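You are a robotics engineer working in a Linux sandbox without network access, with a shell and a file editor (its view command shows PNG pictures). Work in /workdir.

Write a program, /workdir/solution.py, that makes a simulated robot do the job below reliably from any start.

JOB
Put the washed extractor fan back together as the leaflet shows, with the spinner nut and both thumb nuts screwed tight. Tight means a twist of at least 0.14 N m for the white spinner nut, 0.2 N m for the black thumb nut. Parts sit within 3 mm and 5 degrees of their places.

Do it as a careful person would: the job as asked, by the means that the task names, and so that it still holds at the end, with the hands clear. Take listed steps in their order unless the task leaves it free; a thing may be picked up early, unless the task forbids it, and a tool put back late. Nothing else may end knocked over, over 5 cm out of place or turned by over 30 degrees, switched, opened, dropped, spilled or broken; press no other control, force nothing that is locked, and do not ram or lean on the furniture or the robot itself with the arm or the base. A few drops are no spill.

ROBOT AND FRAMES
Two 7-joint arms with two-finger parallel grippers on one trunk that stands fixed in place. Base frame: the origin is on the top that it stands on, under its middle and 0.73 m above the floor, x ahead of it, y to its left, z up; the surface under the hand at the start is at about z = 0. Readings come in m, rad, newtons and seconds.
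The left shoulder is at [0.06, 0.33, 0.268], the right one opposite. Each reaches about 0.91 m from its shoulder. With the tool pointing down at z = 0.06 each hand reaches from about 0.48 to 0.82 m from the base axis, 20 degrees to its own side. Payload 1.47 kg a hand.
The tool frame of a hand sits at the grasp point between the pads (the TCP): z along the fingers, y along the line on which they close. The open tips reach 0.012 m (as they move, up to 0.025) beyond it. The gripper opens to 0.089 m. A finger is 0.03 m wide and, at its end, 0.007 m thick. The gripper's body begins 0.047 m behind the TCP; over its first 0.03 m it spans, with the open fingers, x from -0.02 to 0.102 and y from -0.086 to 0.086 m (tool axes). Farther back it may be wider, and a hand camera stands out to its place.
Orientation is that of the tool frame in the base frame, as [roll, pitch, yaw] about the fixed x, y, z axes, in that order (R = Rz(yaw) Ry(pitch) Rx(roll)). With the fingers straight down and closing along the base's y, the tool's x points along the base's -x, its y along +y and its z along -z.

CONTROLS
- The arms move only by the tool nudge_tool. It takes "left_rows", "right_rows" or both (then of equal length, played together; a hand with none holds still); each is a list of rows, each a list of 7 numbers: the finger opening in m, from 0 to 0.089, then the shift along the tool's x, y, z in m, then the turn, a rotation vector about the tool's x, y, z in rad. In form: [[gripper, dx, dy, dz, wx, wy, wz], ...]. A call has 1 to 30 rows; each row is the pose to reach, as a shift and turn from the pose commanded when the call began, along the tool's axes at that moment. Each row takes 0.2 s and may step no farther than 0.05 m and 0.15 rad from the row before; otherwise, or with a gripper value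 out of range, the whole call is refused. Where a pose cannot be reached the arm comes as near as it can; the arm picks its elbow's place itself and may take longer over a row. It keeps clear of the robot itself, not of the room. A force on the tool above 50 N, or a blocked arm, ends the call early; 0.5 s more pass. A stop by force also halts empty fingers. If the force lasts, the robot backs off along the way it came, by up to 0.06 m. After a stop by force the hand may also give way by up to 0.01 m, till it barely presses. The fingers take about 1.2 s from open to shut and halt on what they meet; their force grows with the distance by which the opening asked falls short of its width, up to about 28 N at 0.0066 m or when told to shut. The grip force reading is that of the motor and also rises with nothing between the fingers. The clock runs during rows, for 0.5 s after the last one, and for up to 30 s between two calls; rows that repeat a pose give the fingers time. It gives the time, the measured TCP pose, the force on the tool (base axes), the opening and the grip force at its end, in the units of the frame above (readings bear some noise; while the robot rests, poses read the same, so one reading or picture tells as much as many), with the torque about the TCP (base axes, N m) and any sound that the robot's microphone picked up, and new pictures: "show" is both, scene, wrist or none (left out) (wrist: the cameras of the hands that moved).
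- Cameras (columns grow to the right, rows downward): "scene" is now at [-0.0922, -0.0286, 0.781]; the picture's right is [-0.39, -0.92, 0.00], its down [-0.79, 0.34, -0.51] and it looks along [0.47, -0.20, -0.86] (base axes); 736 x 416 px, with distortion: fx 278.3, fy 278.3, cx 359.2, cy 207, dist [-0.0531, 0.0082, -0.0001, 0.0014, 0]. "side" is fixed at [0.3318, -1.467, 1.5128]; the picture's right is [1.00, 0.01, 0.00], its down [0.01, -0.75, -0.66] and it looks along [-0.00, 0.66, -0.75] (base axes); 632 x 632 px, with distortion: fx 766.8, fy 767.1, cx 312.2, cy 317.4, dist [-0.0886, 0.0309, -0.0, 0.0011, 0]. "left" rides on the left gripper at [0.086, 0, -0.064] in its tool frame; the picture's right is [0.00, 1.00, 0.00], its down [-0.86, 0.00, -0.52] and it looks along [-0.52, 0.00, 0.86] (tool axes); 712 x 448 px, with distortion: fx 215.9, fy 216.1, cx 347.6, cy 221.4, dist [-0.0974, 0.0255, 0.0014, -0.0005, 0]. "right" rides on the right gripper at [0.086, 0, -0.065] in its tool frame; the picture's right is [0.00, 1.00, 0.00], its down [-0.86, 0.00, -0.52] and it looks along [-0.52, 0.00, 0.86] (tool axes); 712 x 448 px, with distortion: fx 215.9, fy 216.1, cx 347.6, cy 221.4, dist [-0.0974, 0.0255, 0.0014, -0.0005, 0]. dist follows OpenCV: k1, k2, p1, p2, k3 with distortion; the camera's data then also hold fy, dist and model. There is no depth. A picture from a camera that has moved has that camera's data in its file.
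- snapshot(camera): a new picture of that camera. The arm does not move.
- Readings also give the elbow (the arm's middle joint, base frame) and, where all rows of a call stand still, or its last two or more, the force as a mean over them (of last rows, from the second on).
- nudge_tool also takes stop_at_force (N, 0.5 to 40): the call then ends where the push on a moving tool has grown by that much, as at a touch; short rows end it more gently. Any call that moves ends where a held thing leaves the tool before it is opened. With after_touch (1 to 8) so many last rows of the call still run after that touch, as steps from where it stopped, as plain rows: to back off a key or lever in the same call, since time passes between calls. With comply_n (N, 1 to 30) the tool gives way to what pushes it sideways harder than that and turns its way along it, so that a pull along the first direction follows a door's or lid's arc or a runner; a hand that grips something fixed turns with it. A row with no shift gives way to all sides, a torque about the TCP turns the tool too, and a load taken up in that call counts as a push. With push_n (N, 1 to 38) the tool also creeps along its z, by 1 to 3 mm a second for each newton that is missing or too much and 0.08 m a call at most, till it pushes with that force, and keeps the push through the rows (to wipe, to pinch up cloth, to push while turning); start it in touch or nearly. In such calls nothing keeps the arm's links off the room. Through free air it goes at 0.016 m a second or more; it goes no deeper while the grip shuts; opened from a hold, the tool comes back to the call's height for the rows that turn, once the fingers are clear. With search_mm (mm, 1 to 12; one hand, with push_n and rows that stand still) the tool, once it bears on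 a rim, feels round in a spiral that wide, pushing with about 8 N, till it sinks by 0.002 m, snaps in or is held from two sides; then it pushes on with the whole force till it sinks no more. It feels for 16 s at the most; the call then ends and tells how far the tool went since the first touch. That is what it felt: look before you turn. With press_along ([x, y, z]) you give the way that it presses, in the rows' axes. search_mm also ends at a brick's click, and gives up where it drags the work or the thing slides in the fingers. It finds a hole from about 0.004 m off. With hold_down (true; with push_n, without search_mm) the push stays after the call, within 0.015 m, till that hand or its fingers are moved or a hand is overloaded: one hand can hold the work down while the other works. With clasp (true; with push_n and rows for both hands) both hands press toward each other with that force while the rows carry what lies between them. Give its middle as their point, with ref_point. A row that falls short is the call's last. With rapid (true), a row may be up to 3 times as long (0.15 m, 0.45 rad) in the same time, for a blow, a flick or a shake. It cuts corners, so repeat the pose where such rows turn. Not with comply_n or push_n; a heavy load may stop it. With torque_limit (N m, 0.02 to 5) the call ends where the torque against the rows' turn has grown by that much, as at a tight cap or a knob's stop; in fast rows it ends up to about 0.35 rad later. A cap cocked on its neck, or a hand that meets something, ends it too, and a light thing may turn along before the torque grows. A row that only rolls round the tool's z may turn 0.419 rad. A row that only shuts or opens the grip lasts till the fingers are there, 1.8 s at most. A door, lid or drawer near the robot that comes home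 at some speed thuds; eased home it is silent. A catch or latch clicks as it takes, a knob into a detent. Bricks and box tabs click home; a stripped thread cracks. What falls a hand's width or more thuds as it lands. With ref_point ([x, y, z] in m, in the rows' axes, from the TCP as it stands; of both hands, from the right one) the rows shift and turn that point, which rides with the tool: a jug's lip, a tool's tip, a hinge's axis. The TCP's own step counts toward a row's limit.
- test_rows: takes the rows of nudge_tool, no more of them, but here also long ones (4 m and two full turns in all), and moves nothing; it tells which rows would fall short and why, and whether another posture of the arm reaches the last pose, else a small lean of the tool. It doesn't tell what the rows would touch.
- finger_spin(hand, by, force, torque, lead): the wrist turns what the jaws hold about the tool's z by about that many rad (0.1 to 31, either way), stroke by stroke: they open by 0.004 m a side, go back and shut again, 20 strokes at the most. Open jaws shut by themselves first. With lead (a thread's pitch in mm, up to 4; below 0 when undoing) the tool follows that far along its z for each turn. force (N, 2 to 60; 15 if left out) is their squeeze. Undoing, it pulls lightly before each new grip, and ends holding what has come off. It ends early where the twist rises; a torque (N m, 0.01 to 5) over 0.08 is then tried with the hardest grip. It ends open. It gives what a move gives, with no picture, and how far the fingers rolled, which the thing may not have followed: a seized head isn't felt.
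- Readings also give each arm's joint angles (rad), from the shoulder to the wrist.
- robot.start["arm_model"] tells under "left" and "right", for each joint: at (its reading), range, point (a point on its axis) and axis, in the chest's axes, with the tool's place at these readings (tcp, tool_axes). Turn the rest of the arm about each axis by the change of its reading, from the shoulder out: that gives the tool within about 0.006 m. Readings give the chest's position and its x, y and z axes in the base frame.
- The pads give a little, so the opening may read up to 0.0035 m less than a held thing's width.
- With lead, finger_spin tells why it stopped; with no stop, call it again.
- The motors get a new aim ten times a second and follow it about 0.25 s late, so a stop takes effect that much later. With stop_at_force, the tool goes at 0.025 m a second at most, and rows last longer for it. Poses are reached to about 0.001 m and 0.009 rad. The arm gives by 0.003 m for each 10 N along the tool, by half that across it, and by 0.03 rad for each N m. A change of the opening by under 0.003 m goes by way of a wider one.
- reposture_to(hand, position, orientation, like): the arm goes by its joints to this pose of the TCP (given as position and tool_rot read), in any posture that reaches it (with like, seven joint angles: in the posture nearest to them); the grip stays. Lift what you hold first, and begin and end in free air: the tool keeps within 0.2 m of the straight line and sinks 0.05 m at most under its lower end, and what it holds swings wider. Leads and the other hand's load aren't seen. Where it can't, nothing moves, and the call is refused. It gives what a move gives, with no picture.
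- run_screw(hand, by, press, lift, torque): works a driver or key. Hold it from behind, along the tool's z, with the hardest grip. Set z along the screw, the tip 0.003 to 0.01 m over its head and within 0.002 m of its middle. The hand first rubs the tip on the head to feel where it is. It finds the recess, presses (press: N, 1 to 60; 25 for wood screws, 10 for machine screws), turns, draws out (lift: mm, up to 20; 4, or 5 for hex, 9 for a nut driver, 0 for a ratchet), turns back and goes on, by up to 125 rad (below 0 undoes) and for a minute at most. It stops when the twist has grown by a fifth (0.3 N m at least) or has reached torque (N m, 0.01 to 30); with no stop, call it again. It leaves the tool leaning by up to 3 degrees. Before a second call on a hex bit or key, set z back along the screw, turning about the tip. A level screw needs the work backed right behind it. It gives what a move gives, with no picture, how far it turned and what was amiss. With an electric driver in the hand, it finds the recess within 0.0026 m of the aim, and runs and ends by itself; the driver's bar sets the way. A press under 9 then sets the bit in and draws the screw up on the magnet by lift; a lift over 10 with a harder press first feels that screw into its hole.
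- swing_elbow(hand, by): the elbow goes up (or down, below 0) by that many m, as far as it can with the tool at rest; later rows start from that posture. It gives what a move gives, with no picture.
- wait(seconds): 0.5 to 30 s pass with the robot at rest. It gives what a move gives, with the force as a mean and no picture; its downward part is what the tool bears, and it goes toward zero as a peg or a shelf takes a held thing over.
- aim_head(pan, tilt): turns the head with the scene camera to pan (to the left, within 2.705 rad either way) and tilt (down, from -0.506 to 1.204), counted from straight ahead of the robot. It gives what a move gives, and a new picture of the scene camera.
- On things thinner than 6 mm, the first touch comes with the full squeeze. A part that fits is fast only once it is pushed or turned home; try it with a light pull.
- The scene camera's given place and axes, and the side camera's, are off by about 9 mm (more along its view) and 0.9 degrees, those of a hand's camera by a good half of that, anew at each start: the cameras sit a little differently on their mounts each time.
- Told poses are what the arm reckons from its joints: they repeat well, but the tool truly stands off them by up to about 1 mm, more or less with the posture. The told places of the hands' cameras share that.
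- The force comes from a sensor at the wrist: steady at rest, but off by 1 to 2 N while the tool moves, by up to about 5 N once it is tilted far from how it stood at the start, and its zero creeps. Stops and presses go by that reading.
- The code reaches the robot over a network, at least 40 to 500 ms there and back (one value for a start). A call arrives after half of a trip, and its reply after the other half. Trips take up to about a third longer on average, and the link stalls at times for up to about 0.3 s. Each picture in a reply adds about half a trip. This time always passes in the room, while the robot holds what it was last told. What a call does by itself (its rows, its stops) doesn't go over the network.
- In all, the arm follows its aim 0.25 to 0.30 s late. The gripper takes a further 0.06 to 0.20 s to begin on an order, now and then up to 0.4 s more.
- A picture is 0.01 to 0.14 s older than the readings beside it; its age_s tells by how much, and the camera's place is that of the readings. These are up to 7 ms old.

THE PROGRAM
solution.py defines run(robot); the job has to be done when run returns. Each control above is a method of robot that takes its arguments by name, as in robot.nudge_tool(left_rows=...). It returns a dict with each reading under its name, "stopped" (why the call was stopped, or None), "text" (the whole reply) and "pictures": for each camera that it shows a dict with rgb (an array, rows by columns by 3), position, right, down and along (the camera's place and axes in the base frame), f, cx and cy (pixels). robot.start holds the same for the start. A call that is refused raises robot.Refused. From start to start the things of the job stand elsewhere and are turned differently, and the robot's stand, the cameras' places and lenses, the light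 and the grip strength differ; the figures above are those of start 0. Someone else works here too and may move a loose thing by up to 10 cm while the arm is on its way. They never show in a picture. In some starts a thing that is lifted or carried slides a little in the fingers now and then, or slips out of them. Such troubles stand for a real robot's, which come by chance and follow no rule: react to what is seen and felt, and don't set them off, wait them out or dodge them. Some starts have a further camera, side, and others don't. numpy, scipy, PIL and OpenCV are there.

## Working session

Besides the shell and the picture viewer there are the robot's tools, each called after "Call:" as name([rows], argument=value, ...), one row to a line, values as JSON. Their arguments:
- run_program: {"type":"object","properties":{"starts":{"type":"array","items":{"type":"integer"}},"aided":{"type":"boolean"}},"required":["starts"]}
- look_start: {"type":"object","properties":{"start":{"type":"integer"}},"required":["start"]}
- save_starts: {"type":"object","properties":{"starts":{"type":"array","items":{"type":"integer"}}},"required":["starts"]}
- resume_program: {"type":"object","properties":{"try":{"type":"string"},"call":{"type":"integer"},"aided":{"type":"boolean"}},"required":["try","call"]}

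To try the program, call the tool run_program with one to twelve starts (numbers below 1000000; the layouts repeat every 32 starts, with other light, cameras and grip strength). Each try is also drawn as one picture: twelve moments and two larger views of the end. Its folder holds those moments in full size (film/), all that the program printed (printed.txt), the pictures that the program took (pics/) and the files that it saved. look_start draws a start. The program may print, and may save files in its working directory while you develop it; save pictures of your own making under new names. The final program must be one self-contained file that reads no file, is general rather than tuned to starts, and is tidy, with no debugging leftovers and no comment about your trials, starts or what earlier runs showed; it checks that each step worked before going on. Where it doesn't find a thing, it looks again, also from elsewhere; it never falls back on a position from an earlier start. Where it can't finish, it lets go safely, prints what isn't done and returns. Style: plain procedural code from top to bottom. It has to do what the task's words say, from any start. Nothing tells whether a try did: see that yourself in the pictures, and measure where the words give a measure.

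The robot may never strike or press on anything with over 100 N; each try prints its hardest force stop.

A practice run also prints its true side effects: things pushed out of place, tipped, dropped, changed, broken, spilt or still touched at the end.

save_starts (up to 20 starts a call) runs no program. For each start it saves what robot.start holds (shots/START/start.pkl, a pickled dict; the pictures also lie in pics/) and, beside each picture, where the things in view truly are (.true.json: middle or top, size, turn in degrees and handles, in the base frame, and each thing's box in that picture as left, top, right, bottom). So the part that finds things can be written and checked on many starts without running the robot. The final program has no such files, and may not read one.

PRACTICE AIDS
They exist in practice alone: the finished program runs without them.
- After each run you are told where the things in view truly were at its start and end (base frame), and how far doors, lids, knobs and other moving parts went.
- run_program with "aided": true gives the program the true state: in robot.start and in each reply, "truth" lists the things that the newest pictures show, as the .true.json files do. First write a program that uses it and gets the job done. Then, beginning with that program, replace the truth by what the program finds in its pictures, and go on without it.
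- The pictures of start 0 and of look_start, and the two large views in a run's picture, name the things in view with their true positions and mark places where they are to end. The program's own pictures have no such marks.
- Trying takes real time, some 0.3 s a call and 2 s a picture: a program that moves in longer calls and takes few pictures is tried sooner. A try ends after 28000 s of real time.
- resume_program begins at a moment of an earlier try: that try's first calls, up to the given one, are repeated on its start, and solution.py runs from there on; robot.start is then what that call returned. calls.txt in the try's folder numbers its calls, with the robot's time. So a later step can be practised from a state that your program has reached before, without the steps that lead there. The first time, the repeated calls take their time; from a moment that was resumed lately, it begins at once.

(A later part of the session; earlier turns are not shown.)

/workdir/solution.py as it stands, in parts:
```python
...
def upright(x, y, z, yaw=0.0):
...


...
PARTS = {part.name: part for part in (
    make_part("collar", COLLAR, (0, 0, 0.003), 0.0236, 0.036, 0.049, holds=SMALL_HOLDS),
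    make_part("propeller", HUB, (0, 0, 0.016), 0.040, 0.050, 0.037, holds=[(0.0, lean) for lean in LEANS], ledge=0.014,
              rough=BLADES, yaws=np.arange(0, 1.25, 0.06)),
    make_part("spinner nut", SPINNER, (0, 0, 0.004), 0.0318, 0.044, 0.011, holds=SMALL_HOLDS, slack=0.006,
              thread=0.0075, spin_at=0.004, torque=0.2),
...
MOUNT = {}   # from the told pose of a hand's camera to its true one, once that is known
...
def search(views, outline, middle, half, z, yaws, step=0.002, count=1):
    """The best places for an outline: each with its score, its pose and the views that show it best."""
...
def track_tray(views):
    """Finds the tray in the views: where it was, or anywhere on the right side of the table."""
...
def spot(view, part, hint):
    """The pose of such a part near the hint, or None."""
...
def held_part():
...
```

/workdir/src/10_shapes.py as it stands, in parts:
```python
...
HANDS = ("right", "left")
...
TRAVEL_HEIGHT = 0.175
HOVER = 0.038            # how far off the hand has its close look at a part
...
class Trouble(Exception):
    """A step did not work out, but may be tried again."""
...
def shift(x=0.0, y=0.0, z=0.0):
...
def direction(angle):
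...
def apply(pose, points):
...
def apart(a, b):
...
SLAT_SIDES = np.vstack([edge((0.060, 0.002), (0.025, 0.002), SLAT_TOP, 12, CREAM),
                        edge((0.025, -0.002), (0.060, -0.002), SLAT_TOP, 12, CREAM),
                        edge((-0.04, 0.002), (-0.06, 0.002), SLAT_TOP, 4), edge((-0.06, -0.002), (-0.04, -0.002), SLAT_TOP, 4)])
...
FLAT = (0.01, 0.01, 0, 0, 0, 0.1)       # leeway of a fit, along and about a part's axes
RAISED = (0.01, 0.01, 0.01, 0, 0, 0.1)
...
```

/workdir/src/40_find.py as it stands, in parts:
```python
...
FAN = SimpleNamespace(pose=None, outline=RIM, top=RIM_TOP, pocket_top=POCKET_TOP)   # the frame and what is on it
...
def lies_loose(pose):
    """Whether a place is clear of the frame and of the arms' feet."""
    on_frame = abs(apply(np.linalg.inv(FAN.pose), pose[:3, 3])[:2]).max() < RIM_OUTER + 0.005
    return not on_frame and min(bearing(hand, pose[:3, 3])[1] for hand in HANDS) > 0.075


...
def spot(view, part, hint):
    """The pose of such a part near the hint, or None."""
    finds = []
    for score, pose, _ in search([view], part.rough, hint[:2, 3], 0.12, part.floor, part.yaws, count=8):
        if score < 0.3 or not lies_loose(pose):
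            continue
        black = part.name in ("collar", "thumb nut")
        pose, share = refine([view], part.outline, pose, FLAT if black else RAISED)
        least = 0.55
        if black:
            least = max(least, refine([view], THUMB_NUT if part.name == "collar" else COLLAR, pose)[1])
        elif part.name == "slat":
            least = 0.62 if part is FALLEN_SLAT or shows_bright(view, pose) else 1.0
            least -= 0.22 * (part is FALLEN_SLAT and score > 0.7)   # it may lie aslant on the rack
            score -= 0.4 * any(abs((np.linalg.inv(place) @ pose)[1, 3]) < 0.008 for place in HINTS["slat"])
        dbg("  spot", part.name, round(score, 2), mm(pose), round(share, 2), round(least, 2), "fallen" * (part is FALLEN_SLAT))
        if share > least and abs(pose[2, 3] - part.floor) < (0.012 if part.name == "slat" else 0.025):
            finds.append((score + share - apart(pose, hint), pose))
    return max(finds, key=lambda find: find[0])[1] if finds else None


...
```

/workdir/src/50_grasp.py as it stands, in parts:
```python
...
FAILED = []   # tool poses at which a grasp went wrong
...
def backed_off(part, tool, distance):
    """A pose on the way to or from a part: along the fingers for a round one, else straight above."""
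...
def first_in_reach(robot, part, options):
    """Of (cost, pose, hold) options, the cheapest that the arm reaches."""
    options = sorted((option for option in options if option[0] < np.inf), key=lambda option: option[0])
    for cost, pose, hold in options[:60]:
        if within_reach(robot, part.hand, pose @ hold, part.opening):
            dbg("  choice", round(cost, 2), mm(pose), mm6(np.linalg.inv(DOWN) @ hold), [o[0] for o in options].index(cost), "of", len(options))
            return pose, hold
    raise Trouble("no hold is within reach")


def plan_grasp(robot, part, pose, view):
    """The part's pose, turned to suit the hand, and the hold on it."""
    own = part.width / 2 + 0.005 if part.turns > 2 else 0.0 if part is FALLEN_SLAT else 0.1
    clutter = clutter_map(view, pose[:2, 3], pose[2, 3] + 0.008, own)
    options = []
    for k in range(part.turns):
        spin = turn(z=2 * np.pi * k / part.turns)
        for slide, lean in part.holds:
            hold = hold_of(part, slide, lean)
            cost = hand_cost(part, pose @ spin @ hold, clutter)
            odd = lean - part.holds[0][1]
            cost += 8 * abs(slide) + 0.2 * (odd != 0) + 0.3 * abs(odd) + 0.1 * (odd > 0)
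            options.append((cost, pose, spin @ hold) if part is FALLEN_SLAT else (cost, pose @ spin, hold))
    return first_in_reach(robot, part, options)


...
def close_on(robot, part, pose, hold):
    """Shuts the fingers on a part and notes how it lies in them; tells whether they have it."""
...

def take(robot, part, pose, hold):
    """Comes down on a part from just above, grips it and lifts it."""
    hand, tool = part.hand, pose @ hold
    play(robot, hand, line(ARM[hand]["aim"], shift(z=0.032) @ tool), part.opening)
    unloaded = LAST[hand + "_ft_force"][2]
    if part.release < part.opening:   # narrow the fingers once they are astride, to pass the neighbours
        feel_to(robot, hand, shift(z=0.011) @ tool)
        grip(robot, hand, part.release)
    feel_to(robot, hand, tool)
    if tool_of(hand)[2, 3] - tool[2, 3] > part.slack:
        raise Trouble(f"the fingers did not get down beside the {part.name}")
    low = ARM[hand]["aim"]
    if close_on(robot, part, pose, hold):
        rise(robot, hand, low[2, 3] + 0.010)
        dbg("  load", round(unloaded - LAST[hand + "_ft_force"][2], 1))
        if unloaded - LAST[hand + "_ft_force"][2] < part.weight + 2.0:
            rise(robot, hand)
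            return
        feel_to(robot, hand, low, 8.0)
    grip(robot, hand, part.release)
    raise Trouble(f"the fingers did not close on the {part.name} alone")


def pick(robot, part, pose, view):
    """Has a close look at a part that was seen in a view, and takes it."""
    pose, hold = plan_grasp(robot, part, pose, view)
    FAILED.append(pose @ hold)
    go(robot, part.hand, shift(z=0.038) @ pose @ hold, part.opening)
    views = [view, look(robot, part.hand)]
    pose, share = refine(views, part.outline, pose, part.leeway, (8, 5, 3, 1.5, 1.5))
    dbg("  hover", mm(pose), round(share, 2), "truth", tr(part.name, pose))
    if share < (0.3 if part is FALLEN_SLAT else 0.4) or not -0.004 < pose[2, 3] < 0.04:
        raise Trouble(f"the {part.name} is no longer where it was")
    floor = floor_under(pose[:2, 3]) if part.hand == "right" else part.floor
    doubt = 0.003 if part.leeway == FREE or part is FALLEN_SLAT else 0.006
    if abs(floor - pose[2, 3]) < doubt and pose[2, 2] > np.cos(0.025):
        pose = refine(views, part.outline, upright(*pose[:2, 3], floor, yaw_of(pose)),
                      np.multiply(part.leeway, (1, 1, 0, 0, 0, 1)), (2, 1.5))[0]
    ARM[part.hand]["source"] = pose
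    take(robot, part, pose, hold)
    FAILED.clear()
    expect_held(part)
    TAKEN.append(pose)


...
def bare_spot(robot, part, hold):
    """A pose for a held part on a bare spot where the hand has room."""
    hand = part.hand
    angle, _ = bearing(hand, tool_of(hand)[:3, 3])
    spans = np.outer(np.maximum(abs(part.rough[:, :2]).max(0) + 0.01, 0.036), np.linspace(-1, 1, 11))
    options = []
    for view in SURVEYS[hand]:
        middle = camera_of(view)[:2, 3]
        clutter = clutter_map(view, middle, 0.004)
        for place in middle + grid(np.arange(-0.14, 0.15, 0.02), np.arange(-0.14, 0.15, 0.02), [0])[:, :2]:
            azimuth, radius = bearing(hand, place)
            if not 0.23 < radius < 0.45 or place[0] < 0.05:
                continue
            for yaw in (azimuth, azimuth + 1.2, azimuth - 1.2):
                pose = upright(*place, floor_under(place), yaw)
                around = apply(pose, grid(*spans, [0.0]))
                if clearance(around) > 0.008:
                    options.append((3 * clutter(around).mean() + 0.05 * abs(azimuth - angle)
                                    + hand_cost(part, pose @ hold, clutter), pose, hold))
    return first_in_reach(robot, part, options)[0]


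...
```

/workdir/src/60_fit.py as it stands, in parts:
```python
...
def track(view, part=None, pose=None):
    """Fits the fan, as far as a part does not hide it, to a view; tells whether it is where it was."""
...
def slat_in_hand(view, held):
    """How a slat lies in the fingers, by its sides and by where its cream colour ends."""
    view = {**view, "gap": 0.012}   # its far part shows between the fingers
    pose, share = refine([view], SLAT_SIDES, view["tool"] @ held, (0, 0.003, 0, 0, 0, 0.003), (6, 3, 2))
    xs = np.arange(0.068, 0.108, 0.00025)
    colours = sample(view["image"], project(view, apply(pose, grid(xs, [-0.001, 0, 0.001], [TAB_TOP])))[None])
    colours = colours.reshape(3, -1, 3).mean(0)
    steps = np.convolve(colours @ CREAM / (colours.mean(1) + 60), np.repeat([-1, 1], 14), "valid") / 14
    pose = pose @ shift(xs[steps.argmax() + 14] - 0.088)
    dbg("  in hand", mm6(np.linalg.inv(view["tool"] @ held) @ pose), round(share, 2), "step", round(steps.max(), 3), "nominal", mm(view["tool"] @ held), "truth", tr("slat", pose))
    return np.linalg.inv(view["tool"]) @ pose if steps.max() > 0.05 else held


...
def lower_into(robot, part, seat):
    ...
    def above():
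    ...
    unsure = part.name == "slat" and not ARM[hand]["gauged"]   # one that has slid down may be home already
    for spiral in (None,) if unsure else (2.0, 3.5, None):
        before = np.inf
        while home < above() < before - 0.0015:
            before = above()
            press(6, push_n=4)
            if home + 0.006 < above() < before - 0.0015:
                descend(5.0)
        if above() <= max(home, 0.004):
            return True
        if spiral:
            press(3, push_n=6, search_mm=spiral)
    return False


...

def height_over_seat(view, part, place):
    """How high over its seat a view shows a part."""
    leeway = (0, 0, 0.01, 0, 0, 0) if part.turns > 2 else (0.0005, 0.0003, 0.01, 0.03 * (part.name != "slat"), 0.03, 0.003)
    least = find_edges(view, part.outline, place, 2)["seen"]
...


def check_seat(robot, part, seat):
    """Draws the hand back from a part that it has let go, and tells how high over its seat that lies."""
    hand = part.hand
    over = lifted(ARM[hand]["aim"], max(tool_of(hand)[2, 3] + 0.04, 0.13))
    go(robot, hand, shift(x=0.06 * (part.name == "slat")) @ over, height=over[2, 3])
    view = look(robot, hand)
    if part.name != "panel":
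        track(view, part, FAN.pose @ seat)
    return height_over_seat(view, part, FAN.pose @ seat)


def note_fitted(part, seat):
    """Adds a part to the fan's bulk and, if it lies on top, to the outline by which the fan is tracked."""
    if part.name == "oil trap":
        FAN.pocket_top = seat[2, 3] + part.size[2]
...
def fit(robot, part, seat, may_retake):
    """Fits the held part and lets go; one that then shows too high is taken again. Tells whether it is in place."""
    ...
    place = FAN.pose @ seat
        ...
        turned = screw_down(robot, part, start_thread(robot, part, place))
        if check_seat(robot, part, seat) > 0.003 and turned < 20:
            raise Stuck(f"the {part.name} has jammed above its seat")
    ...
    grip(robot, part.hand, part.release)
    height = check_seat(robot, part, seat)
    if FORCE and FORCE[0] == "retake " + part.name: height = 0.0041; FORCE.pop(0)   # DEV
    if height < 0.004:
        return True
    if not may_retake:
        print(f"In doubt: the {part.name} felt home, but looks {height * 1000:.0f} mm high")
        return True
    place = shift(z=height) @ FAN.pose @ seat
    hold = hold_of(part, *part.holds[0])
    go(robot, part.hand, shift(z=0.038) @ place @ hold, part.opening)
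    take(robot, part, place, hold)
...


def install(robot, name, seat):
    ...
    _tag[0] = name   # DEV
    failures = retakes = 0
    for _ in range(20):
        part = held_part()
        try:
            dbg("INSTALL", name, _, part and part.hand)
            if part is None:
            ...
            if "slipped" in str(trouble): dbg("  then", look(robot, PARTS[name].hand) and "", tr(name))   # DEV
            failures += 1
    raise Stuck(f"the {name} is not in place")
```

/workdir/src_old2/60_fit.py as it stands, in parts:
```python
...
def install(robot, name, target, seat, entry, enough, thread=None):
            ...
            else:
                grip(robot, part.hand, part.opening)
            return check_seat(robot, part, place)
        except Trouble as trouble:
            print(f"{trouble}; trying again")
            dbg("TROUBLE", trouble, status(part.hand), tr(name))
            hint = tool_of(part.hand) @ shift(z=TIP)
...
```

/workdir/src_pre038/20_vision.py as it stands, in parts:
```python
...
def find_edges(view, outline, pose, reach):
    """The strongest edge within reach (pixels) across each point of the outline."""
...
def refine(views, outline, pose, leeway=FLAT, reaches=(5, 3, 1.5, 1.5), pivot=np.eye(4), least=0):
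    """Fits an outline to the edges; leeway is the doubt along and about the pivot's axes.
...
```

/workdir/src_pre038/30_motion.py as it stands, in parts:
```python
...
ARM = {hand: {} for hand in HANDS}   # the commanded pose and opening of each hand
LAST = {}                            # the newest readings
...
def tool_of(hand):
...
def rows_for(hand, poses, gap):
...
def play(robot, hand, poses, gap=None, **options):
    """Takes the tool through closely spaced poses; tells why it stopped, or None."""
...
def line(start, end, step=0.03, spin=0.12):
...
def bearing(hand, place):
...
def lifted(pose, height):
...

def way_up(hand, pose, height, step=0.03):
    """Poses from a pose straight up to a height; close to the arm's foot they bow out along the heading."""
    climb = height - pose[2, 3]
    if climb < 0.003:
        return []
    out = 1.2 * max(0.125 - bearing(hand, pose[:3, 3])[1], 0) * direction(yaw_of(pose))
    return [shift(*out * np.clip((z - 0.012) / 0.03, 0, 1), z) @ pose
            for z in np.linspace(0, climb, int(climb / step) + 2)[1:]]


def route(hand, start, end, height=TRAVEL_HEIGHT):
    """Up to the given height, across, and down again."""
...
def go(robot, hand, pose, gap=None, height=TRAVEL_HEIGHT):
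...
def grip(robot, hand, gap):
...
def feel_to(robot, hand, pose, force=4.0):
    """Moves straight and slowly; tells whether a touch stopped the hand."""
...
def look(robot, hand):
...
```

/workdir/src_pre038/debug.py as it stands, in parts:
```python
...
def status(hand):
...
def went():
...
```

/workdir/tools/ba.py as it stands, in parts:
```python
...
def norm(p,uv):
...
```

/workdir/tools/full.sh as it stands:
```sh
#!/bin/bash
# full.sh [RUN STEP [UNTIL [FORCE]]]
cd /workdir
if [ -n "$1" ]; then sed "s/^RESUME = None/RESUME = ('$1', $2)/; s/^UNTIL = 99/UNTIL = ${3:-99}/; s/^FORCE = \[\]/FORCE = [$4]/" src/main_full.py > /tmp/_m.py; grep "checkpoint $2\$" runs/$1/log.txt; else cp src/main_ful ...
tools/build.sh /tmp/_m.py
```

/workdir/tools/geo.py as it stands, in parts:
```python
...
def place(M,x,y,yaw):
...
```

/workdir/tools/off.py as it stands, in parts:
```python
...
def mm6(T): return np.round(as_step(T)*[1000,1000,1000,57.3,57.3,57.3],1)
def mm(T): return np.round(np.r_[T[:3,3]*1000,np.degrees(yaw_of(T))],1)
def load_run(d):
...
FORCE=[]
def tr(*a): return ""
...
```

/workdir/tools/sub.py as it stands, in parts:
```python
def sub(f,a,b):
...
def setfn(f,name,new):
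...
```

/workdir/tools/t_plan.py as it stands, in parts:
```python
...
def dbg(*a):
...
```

View /workdir/start0/pics/000_side.png

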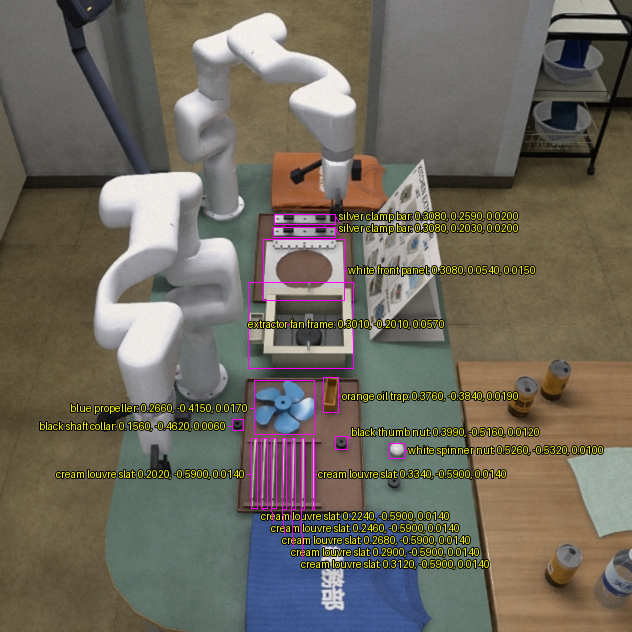

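```bash
cd /workdir && cat > /tmp/e2.py <<'EOF'
exec(open('/workdir/tools/sub.py').read())
setfn('30_motion.py','way_up','''
def way_up(hand, pose, height, step=0.03):
    """Poses from a pose straight up to a height; close to the arm's column they bow away from it."""
    climb = height - pose[2, 3]
    if climb < 0.003:
        return []
    angle, radius = bearing(hand, pose[:3, 3])
    out = 1.2 * max(0.125 - radius, 0) * direction(angle)
    return [shift(*out * min(z / 0.04, 1), z) @ pose for z in np.linspace(0, climb, int(climb / step) + 2)[1:]]
''')
setfn('30_motion.py','within_reach','''
def within_reach(robot, hand, hover, tool):
    """Whether the hand, as it is opened now, can go by its usual route to one pose and on to another."""
    poses = route(hand, ARM[hand]["aim"], hover)
    poses = poses[::-1][::len(poses) // 25 + 1][::-1] + line(hover, tool, 0.02)
    try:
        reply = robot.test_rows(**{hand + "_rows": rows_for(hand, poses, ARM[hand]["gap"])})
    except robot.Refused:
        return False
    return f"{hand} hand would fall short" not in reply
''')
sub('50_grasp.py','if within_reach(robot, part.hand, pose @ hold, part.opening):','if within_reach(robot, part.hand, backed_off(part, pose @ hold, HOVER), pose @ hold):')
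sub('50_grasp.py','''            cost += 8 * abs(slide) + 0.2 * (odd != 0) + 0.3 * abs(odd) + 0.1 * (odd > 0)
''','''            cost += 8 * abs(slide) + 0.2 * (odd != 0) + 0.3 * abs(odd) + 0.1 * (odd > 0)
            cost += 70 * max(slide * lean, 0) * (part.turns > 2)   # such a hold has only the part's upper edge
''')
setfn('50_grasp.py','take','''
def take(robot, part, pose, hold):
    """Comes down on a part from close by, grips it and lifts it."""
    hand, tool = part.hand, pose @ hold
    play(robot, hand, line(ARM[hand]["aim"], backed_off(part, tool, 0.032)), part.opening)
    unloaded = LAST[hand + "_ft_force"][2]
    if part.release < part.opening:   # narrow the fingers once they are astride, to pass the neighbours
        feel_to(robot, hand, backed_off(part, tool, 0.011))
        grip(robot, hand, part.release)
    feel_to(robot, hand, tool)
    low, fault = ARM[hand]["aim"], None
    if tool_of(hand)[2, 3] - tool[2, 3] > part.slack:
        fault = "did not get down beside"
    elif not close_on(robot, part, pose, hold):
        fault = "did not close on"
    else:
        play(robot, hand, [backed_off(part, low, 0.010)])
        dbg("  load", round(unloaded - LAST[hand + "_ft_force"][2], 1))
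        if unloaded - LAST[hand + "_ft_force"][2] > part.weight + 2.0:
            feel_to(robot, hand, low, 8.0)
            fault = "caught more than"
    if fault:
        dbg("  fault", fault, status(hand), went()[:200])
        grip(robot, hand, part.release)
    hover = backed_off(part, low, HOVER)
    play(robot, hand, line(ARM[hand]["aim"], hover, 0.02) + way_up(hand, hover, TRAVEL_HEIGHT, 0.02))
    if fault:
        raise Trouble(f"the fingers {fault} the {part.name}")
''')
sub('50_grasp.py','''    pose, hold = plan_grasp(robot, part, pose, view)
    FAILED.append(pose @ hold)
    go(robot, part.hand, shift(z=0.038) @ pose @ hold, part.opening)
''','''    grip(robot, part.hand, part.opening)
    pose, hold = plan_grasp(robot, part, pose, view)
    FAILED.append(pose @ hold)
    go(robot, part.hand, backed_off(part, pose @ hold, HOVER))
''')
sub('50_grasp.py','''            if not 0.23 < radius < 0.45 or place[0] < 0.05:
                continue
''','''            if not 0.23 < radius < 0.45 or place[0] < 0.05 or abs(place[1]) > 0.68:
                continue
            cramped = max(0.3 - np.linalg.norm(place - FAN.pose[:2, 3]), 0) + max(0.28 - np.linalg.norm(place), 0)
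''')
sub('50_grasp.py','''                    options.append((3 * clutter(around).mean() + 0.05 * abs(azimuth - angle)
''','''                    options.append((3 * clutter(around).mean() + 0.03 * abs(azimuth - angle) + 1.5 * cramped
''')
sub('40_find.py','for hand in HANDS) > 0.075','for hand in HANDS) > 0.068')
sub('60_fit.py','''    pose, share = refine([view], SLAT_SIDES, view["tool"] @ held, (0, 0.003, 0, 0, 0, 0.003), (6, 3, 2))
''','''    pose = refine([view], SLAT_SIDES, view["tool"] @ held, (0, 0.003, 0, 0, 0, 0), (6, 3))[0]
    pose = refine([view], SLAT_SIDES, pose, (0, 0.003, 0, 0, 0, 0.003), (3, 2))[0]
''')
sub('60_fit.py','''mm6(np.linalg.inv(view["tool"] @ held) @ pose), round(share, 2), "step"''','''mm6(np.linalg.inv(view["tool"] @ held) @ pose), 0, "step"''')
sub('60_fit.py','''        if above() <= max(home, 0.004):
''','''        if above() <= max(home, 0.0025 if part.name == "slat" else 0.004):
''')
setfn('60_fit.py','height_over_seat','''
def heights_over_seat(view, part, place):
    """How high over its seat a view shows a part: at both ends of a slat, else at the middle."""
    leeway, points = (0.0005, 0.0003, 0.01, 0.03, 0.03, 0.003), np.zeros((1, 3))
    if part.name == "slat":
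        leeway, points = (0, 0, 0.01, 0, 0.1, 0), np.outer([1, -1], part.end)
    elif part.turns > 2:
        leeway = (0, 0, 0.01, 0, 0, 0)
    least = find_edges(view, part.outline, place, 2)["seen"]
    fits = [refine([view], part.outline, shift(z=z) @ place, leeway, least=least) for z in (0.0, 0.007, 0.014)]
    pose, share = max(fits, key=lambda fit: fit[1] - 20 * abs(fit[0][2, 3] - place[2, 3]))
    dbg("  check", np.round((apply(pose, points)[:, 2] - place[2, 3]) * 1000, 1), [(round((p[2, 3] - place[2, 3]) * 1000, 1), round(s, 2)) for p, s in fits], "truth", tr(part.name, pose))
    return (apply(pose, points)[:, 2] - place[2, 3]) * (share > 0.4)
''')
setfn('60_fit.py','check_seat','''
def check_seat(robot, part, seat):
    """Draws the hand back from a part that it has let go, and tells how high over its seat that lies."""
    hand = part.hand
    over = lifted(ARM[hand]["aim"], max(tool_of(hand)[2, 3] + 0.04, 0.13))
    heights = []
    for aside in (-0.06, 0.06) if part.name == "slat" else (0.0,):
        go(robot, hand, shift(x=aside) @ over, height=over[2, 3])
        view = look(robot, hand)
        if part.name != "panel":
            track(view, part, FAN.pose @ seat)
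        heights.append(heights_over_seat(view, part, FAN.pose @ seat))
    return max(heights, key=max)
''')
sub('60_fit.py','if check_seat(robot, part, seat) > 0.003 and turned < 20:','if check_seat(robot, part, seat).max() > 0.003 and turned < 20:')
sub('60_fit.py','''    height = check_seat(robot, part, seat)
    if FORCE and FORCE[0] == "retake " + part.name: height = 0.0041; FORCE.pop(0)   # DEV
    if height < 0.004:
''','''    heights = check_seat(robot, part, seat)
    if FORCE and FORCE[0] == "retake " + part.name: heights = np.array([0.0041, -0.0041]); FORCE.pop(0)   # DEV
    if heights.max() < 0.004:
''')
sub('60_fit.py','{height * 1000:.0f}','{heights.max() * 1000:.0f}')
sub('60_fit.py','place = shift(z=height) @ FAN.pose @ seat','place = shift(z=heights.mean()) @ FAN.pose @ seat')
sub('60_fit.py','go(robot, part.hand, shift(z=0.038) @ place @ hold, part.opening)','go(robot, part.hand, backed_off(part, place @ hold, HOVER), part.opening)')
EOF
python3 /tmp/e2.py && grep -n "def within_reach" tools/*.py; for a in "035_start76 collar" "035_start113 collar" ; do python3 tools/t_plan.py $a; done; for r in 61 116 78; do python3 tools/t_plan.py 035_start$r "spinner nut"; done
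```

```text
tools/t_plan.py:3:def within_reach(*a): return True
       tray [ 307.1 -509.6    0.     0.1] 0.9
       tray [307.2 -85.6   0.   -0.3] 0.46
       choice 1.32 [ 115.4 -246.     2.    88.3] [  4.1   0.  -30.6   0.  -25.8  -0. ] 0 of 25
     t 0.2
       tray [ 306.8 -510.2    0.     0.1] 0.95
       tray [304.  -85.7   0.   -1.4] 0.28
       choice 1.94 [ 144.6 -222.3    2.   131.6] [ 12.9   0.  -30.7   0.  -34.4  -0. ] 0 of 8
     t 0.3
       tray [ 307.5 -513.     0.    -0.3] 0.88
       tray [ 308.3 -512.4    0.    -0.4] 0.83
       choice 0.74 [ 129.4 -465.9   -0.5   15. ] [  4.8   0.  -30.7   0.  -30.1  -0. ] 0 of 262
     t 0.4
       tray [ 308.3 -512.2    0.    -0.4] 0.81
    [  57.7 -399.   -11.    -0.2] no hold is within reach
     t 0.1
       tray [ 308.9 -513.2    0.    -0.3] 0.74
       choice 3.35 [  61.4 -403.2   -5.9  -90.1] [ 11.6   0.  -30.6   0.  -25.8  -0. ] 0 of 2
     t 0.1
       tray [ 309.2 -513.     0.    -0.3] 0.81
    [  63.5 -398.3  -13.     0.1] no hold is within reach
     t 0.1
       tray [ 307.3 -310.5    0.    -0.2] 0.87
       tray [ 305.5 -311.4    0.    -0.3] 0.52
       choice 0.64 [ 144.5 -148.4    2.2  -15. ] [ -5.2   0.  -29.8   0.  -17.2  -0. ] 0 of 122
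     t 0.7
       tray [ 308.6 -149.4    0.    -3.3] 0.15
       choice 0.11 [129.5  88.3   1.2  90. ] [  0.    0.  -28.5   0.    0.    0. ] 0 of 460
     t 1.0
       tray [ 309.9 -149.     0.    -3.7] 0.13
       choice 0.7 [174.7  27.8   0.7 150. ] [  7.5   0.  -28.5   0.    0.    0. ] 0 of 50
     t 0.9
       tray [ 307.3 -510.9    0.     0.2] 0.95
       tray [ 307.6 -510.1    0.     0.3] 0.97
       choice 1.12 [ 132.4 -395.8   -2.9  -30. ] [  4.8   0.  -30.7   0.  -30.1  -0. ] 0 of 29
     t 0.2
       tray [ 311.1 -509.6    0.     0.5] 0.69
       choice 0.12 [ 104.  -567.     0.9  180. ] [  0.    0.  -28.5   0.    0.    0. ] 0 of 857
     t 1.0
```

```bash
cd /workdir && cat > /tmp/e3.py <<'EOF'
exec(open('/workdir/tools/sub.py').read())
sub('40_find.py','''        pose, share = refine([view], part.outline, pose, FLAT if black else RAISED)
''','''        level = refine([view], part.outline, pose)
        pose, share = level if black else refine([view], part.outline, pose, RAISED)
''')
sub('40_find.py','''            finds.append((score + share - apart(pose, hint), pose))
''','''            lying = part.turns > 2 and pose[2, 3] < 0.01   # one view tells little of a small thing's height
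            finds.append((score + share - apart(pose, hint), level[0] if lying else pose))
''')
sub('60_fit.py','''    failures = retakes = 0
    for _ in range(20):
''','''    troubles = failures = retakes = 0
    while troubles < 10:
''')
sub('60_fit.py','''name, _, part and''','''name, troubles, part and''')
sub('60_fit.py','''            failures += 1
''','''            troubles += 1
            failures += 1
''')
EOF
python3 /tmp/e3.py; sed -n '/^def install/,$p' src/60_fit.py
```

```text
def install(robot, name, seat):
    """Fetches a part and fits it at a seat that is given in the frame's axes."""
    _tag[0] = name   # DEV
    troubles = failures = retakes = 0
    while troubles < 10:
        part = held_part()
        try:
            dbg("INSTALL", name, troubles, part and part.hand)
            if part is None:
                failures = 0
                fetch(robot, PARTS[name])
                if FORCE and FORCE[0][0] == "drop" and FORCE[0][1] == name: force_drop(robot, *FORCE.pop(0)[2:])   # DEV
            elif failures > 1 and (part is FALLEN_SLAT or name != "slat") or badly_held(part):
                set_down(robot, part.hand)
            elif part is FALLEN_SLAT:
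                pass_to_left(robot)
            elif failures and name == "slat":
                failures = 0
                gauge_slat(robot, part.hand)
            elif fit(robot, part, seat, retakes < 2):
                HINTS[name].pop()
                return note_fitted(part, seat)
            else:
                retakes += 1
        except Trouble as trouble:
            print(f"{trouble}; trying again")
            dbg("TROUBLE", trouble, status(PARTS[name].hand))
            if "slipped" in str(trouble): dbg("  then", look(robot, PARTS[name].hand) and "", tr(name))   # DEV
            troubles += 1
            failures += 1
    raise Stuck(f"the {name} is not in place")
```

```bash
cd /workdir && cat > /tmp/e4.py <<'EOF'
exec(open('/workdir/tools/sub.py').read())
sub('60_fit.py','''    while troubles < 10:
        part = held_part()
''','''    for _ in range(24):
        part = held_part()
''')
sub('60_fit.py','''            failures += 1
    raise''','''            failures += 1
            if troubles == 10:
                break
    raise''')
EOF
python3 /tmp/e4.py; cat > /tmp/t_spot.py <<'EOF'
exec(open('/workdir/tools/off.py').read())
import re
def within_reach(*a): return True
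run='035_start61'; V=load_run(run); L=open(f'/workdir/runs/{run}/log.txt').read()
n=np.array(re.search(r'frame right \[([^\]]*)\]',L)[1].split(),float); FAN.pose=upright(*n[:3]/1000,np.radians(n[3]))
MOUNT['right']=V[14]['mount']; track_tray(V[:8])
for k in sorted({int(m[1]) for m in re.finditer(r'v(\d+)\]\s+spot spinner',L)})[:4]:
    p=spot(V[k],PARTS['spinner nut'],shift(.06,-.4))
    print(k,mm(p))
    try: plan_grasp(None,PARTS['spinner nut'],p,V[k])
    except Trouble as e: print(e)
EOF
python3 /tmp/t_spot.py; tools/full.sh; python3 -m pyflakes solution.py 2>/dev/null | head; cp -r src src_038
```

```text
  tray [ 307.5 -513.     0.    -0.3] 0.88
  spot spinner nut 0.85 [ 129.4 -465.9   -0.6    0. ] 0.94 0.55 
  spot spinner nut 0.46 [ -34.9 -289.6   -5.7   -0. ] 0.4 0.55 
  spot spinner nut 0.38 [ 148.9 -513.2    4.6   -0. ] 0.12 0.55 
  spot spinner nut 0.32 [ 192.2 -274.6  -45.8    0. ] 0.32 0.55 
21 [ 129.3 -466.9    2.     2.8]
  choice 0.71 [ 129.3 -466.9    2.    17.8] [  5.4   0.  -30.7   0.  -34.4  -0. ] 0 of 326
  spot spinner nut 0.77 [  58.2 -401.4   -7.7   -0. ] 0.65 0.55 
  spot spinner nut 0.47 [ -35.2 -289.    -6.4    0.3] 0.36 0.55 
  spot spinner nut 0.36 [ 150.3 -504.2   -4.9    0. ] 0.16 0.55 
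23 [  60.8 -407.8    2.    -0.2]
  choice 1.55 [  60.8 -407.8    2.   -90.2] [ 12.3   0.  -30.7   0.  -30.1  -0. ] 0 of 14
  spot spinner nut 0.72 [  61.4 -403.1   -6.    -0. ] 0.71 0.55 
  spot spinner nut 0.5 [ -18.4 -307.7    5.9    1.7] 0.3 0.55 
  spot spinner nut 0.38 [ 180.3 -367.1    5.5   -0. ] 0.34 0.55 
  spot spinner nut 0.33 [  -8.1 -271.9  -19.1    0. ] 0.22 0.55 
  spot spinner nut 0.32 [ 188.  -274.3   -4.1   -0.1] 0.27 0.55 
  spot spinner nut 0.31 [ 203.9 -298.7  -21.8    0. ] 0.22 0.55 
24 [  59.4 -408.5    2.    -3.7]
  choice 1.52 [  59.4 -408.5    2.   -93.7] [  9.4   0.  -30.7   0.  -34.4  -0. ] 0 of 18
  spot spinner nut 0.76 [  60.2 -407.5    0.5   -0. ] 0.67 0.55 
  spot spinner nut 0.51 [ -29.8 -247.6  -44.2   -0. ] 0.31 0.55 
  spot spinner nut 0.33 [ 182.8 -365.6    3.    -0. ] 0.27 0.55 
  spot spinner nut 0.32 [ 193.6 -311.5   -8.5    0. ] 0.36 0.55 
  spot spinner nut 0.32 [ 182.9 -278.7   -3.     2.2] 0.22 0.55 
  spot spinner nut 0.3 [  -6.  -294.3    4.8   -0.3] 0.3 0.55 
25 [  59.9 -408.4    2.    -3.8]
  choice 1.51 [  59.9 -408.4    2.   -93.8] [  9.4   0.  -30.7   0.  -34.4  -0. ] 0 of 18
```

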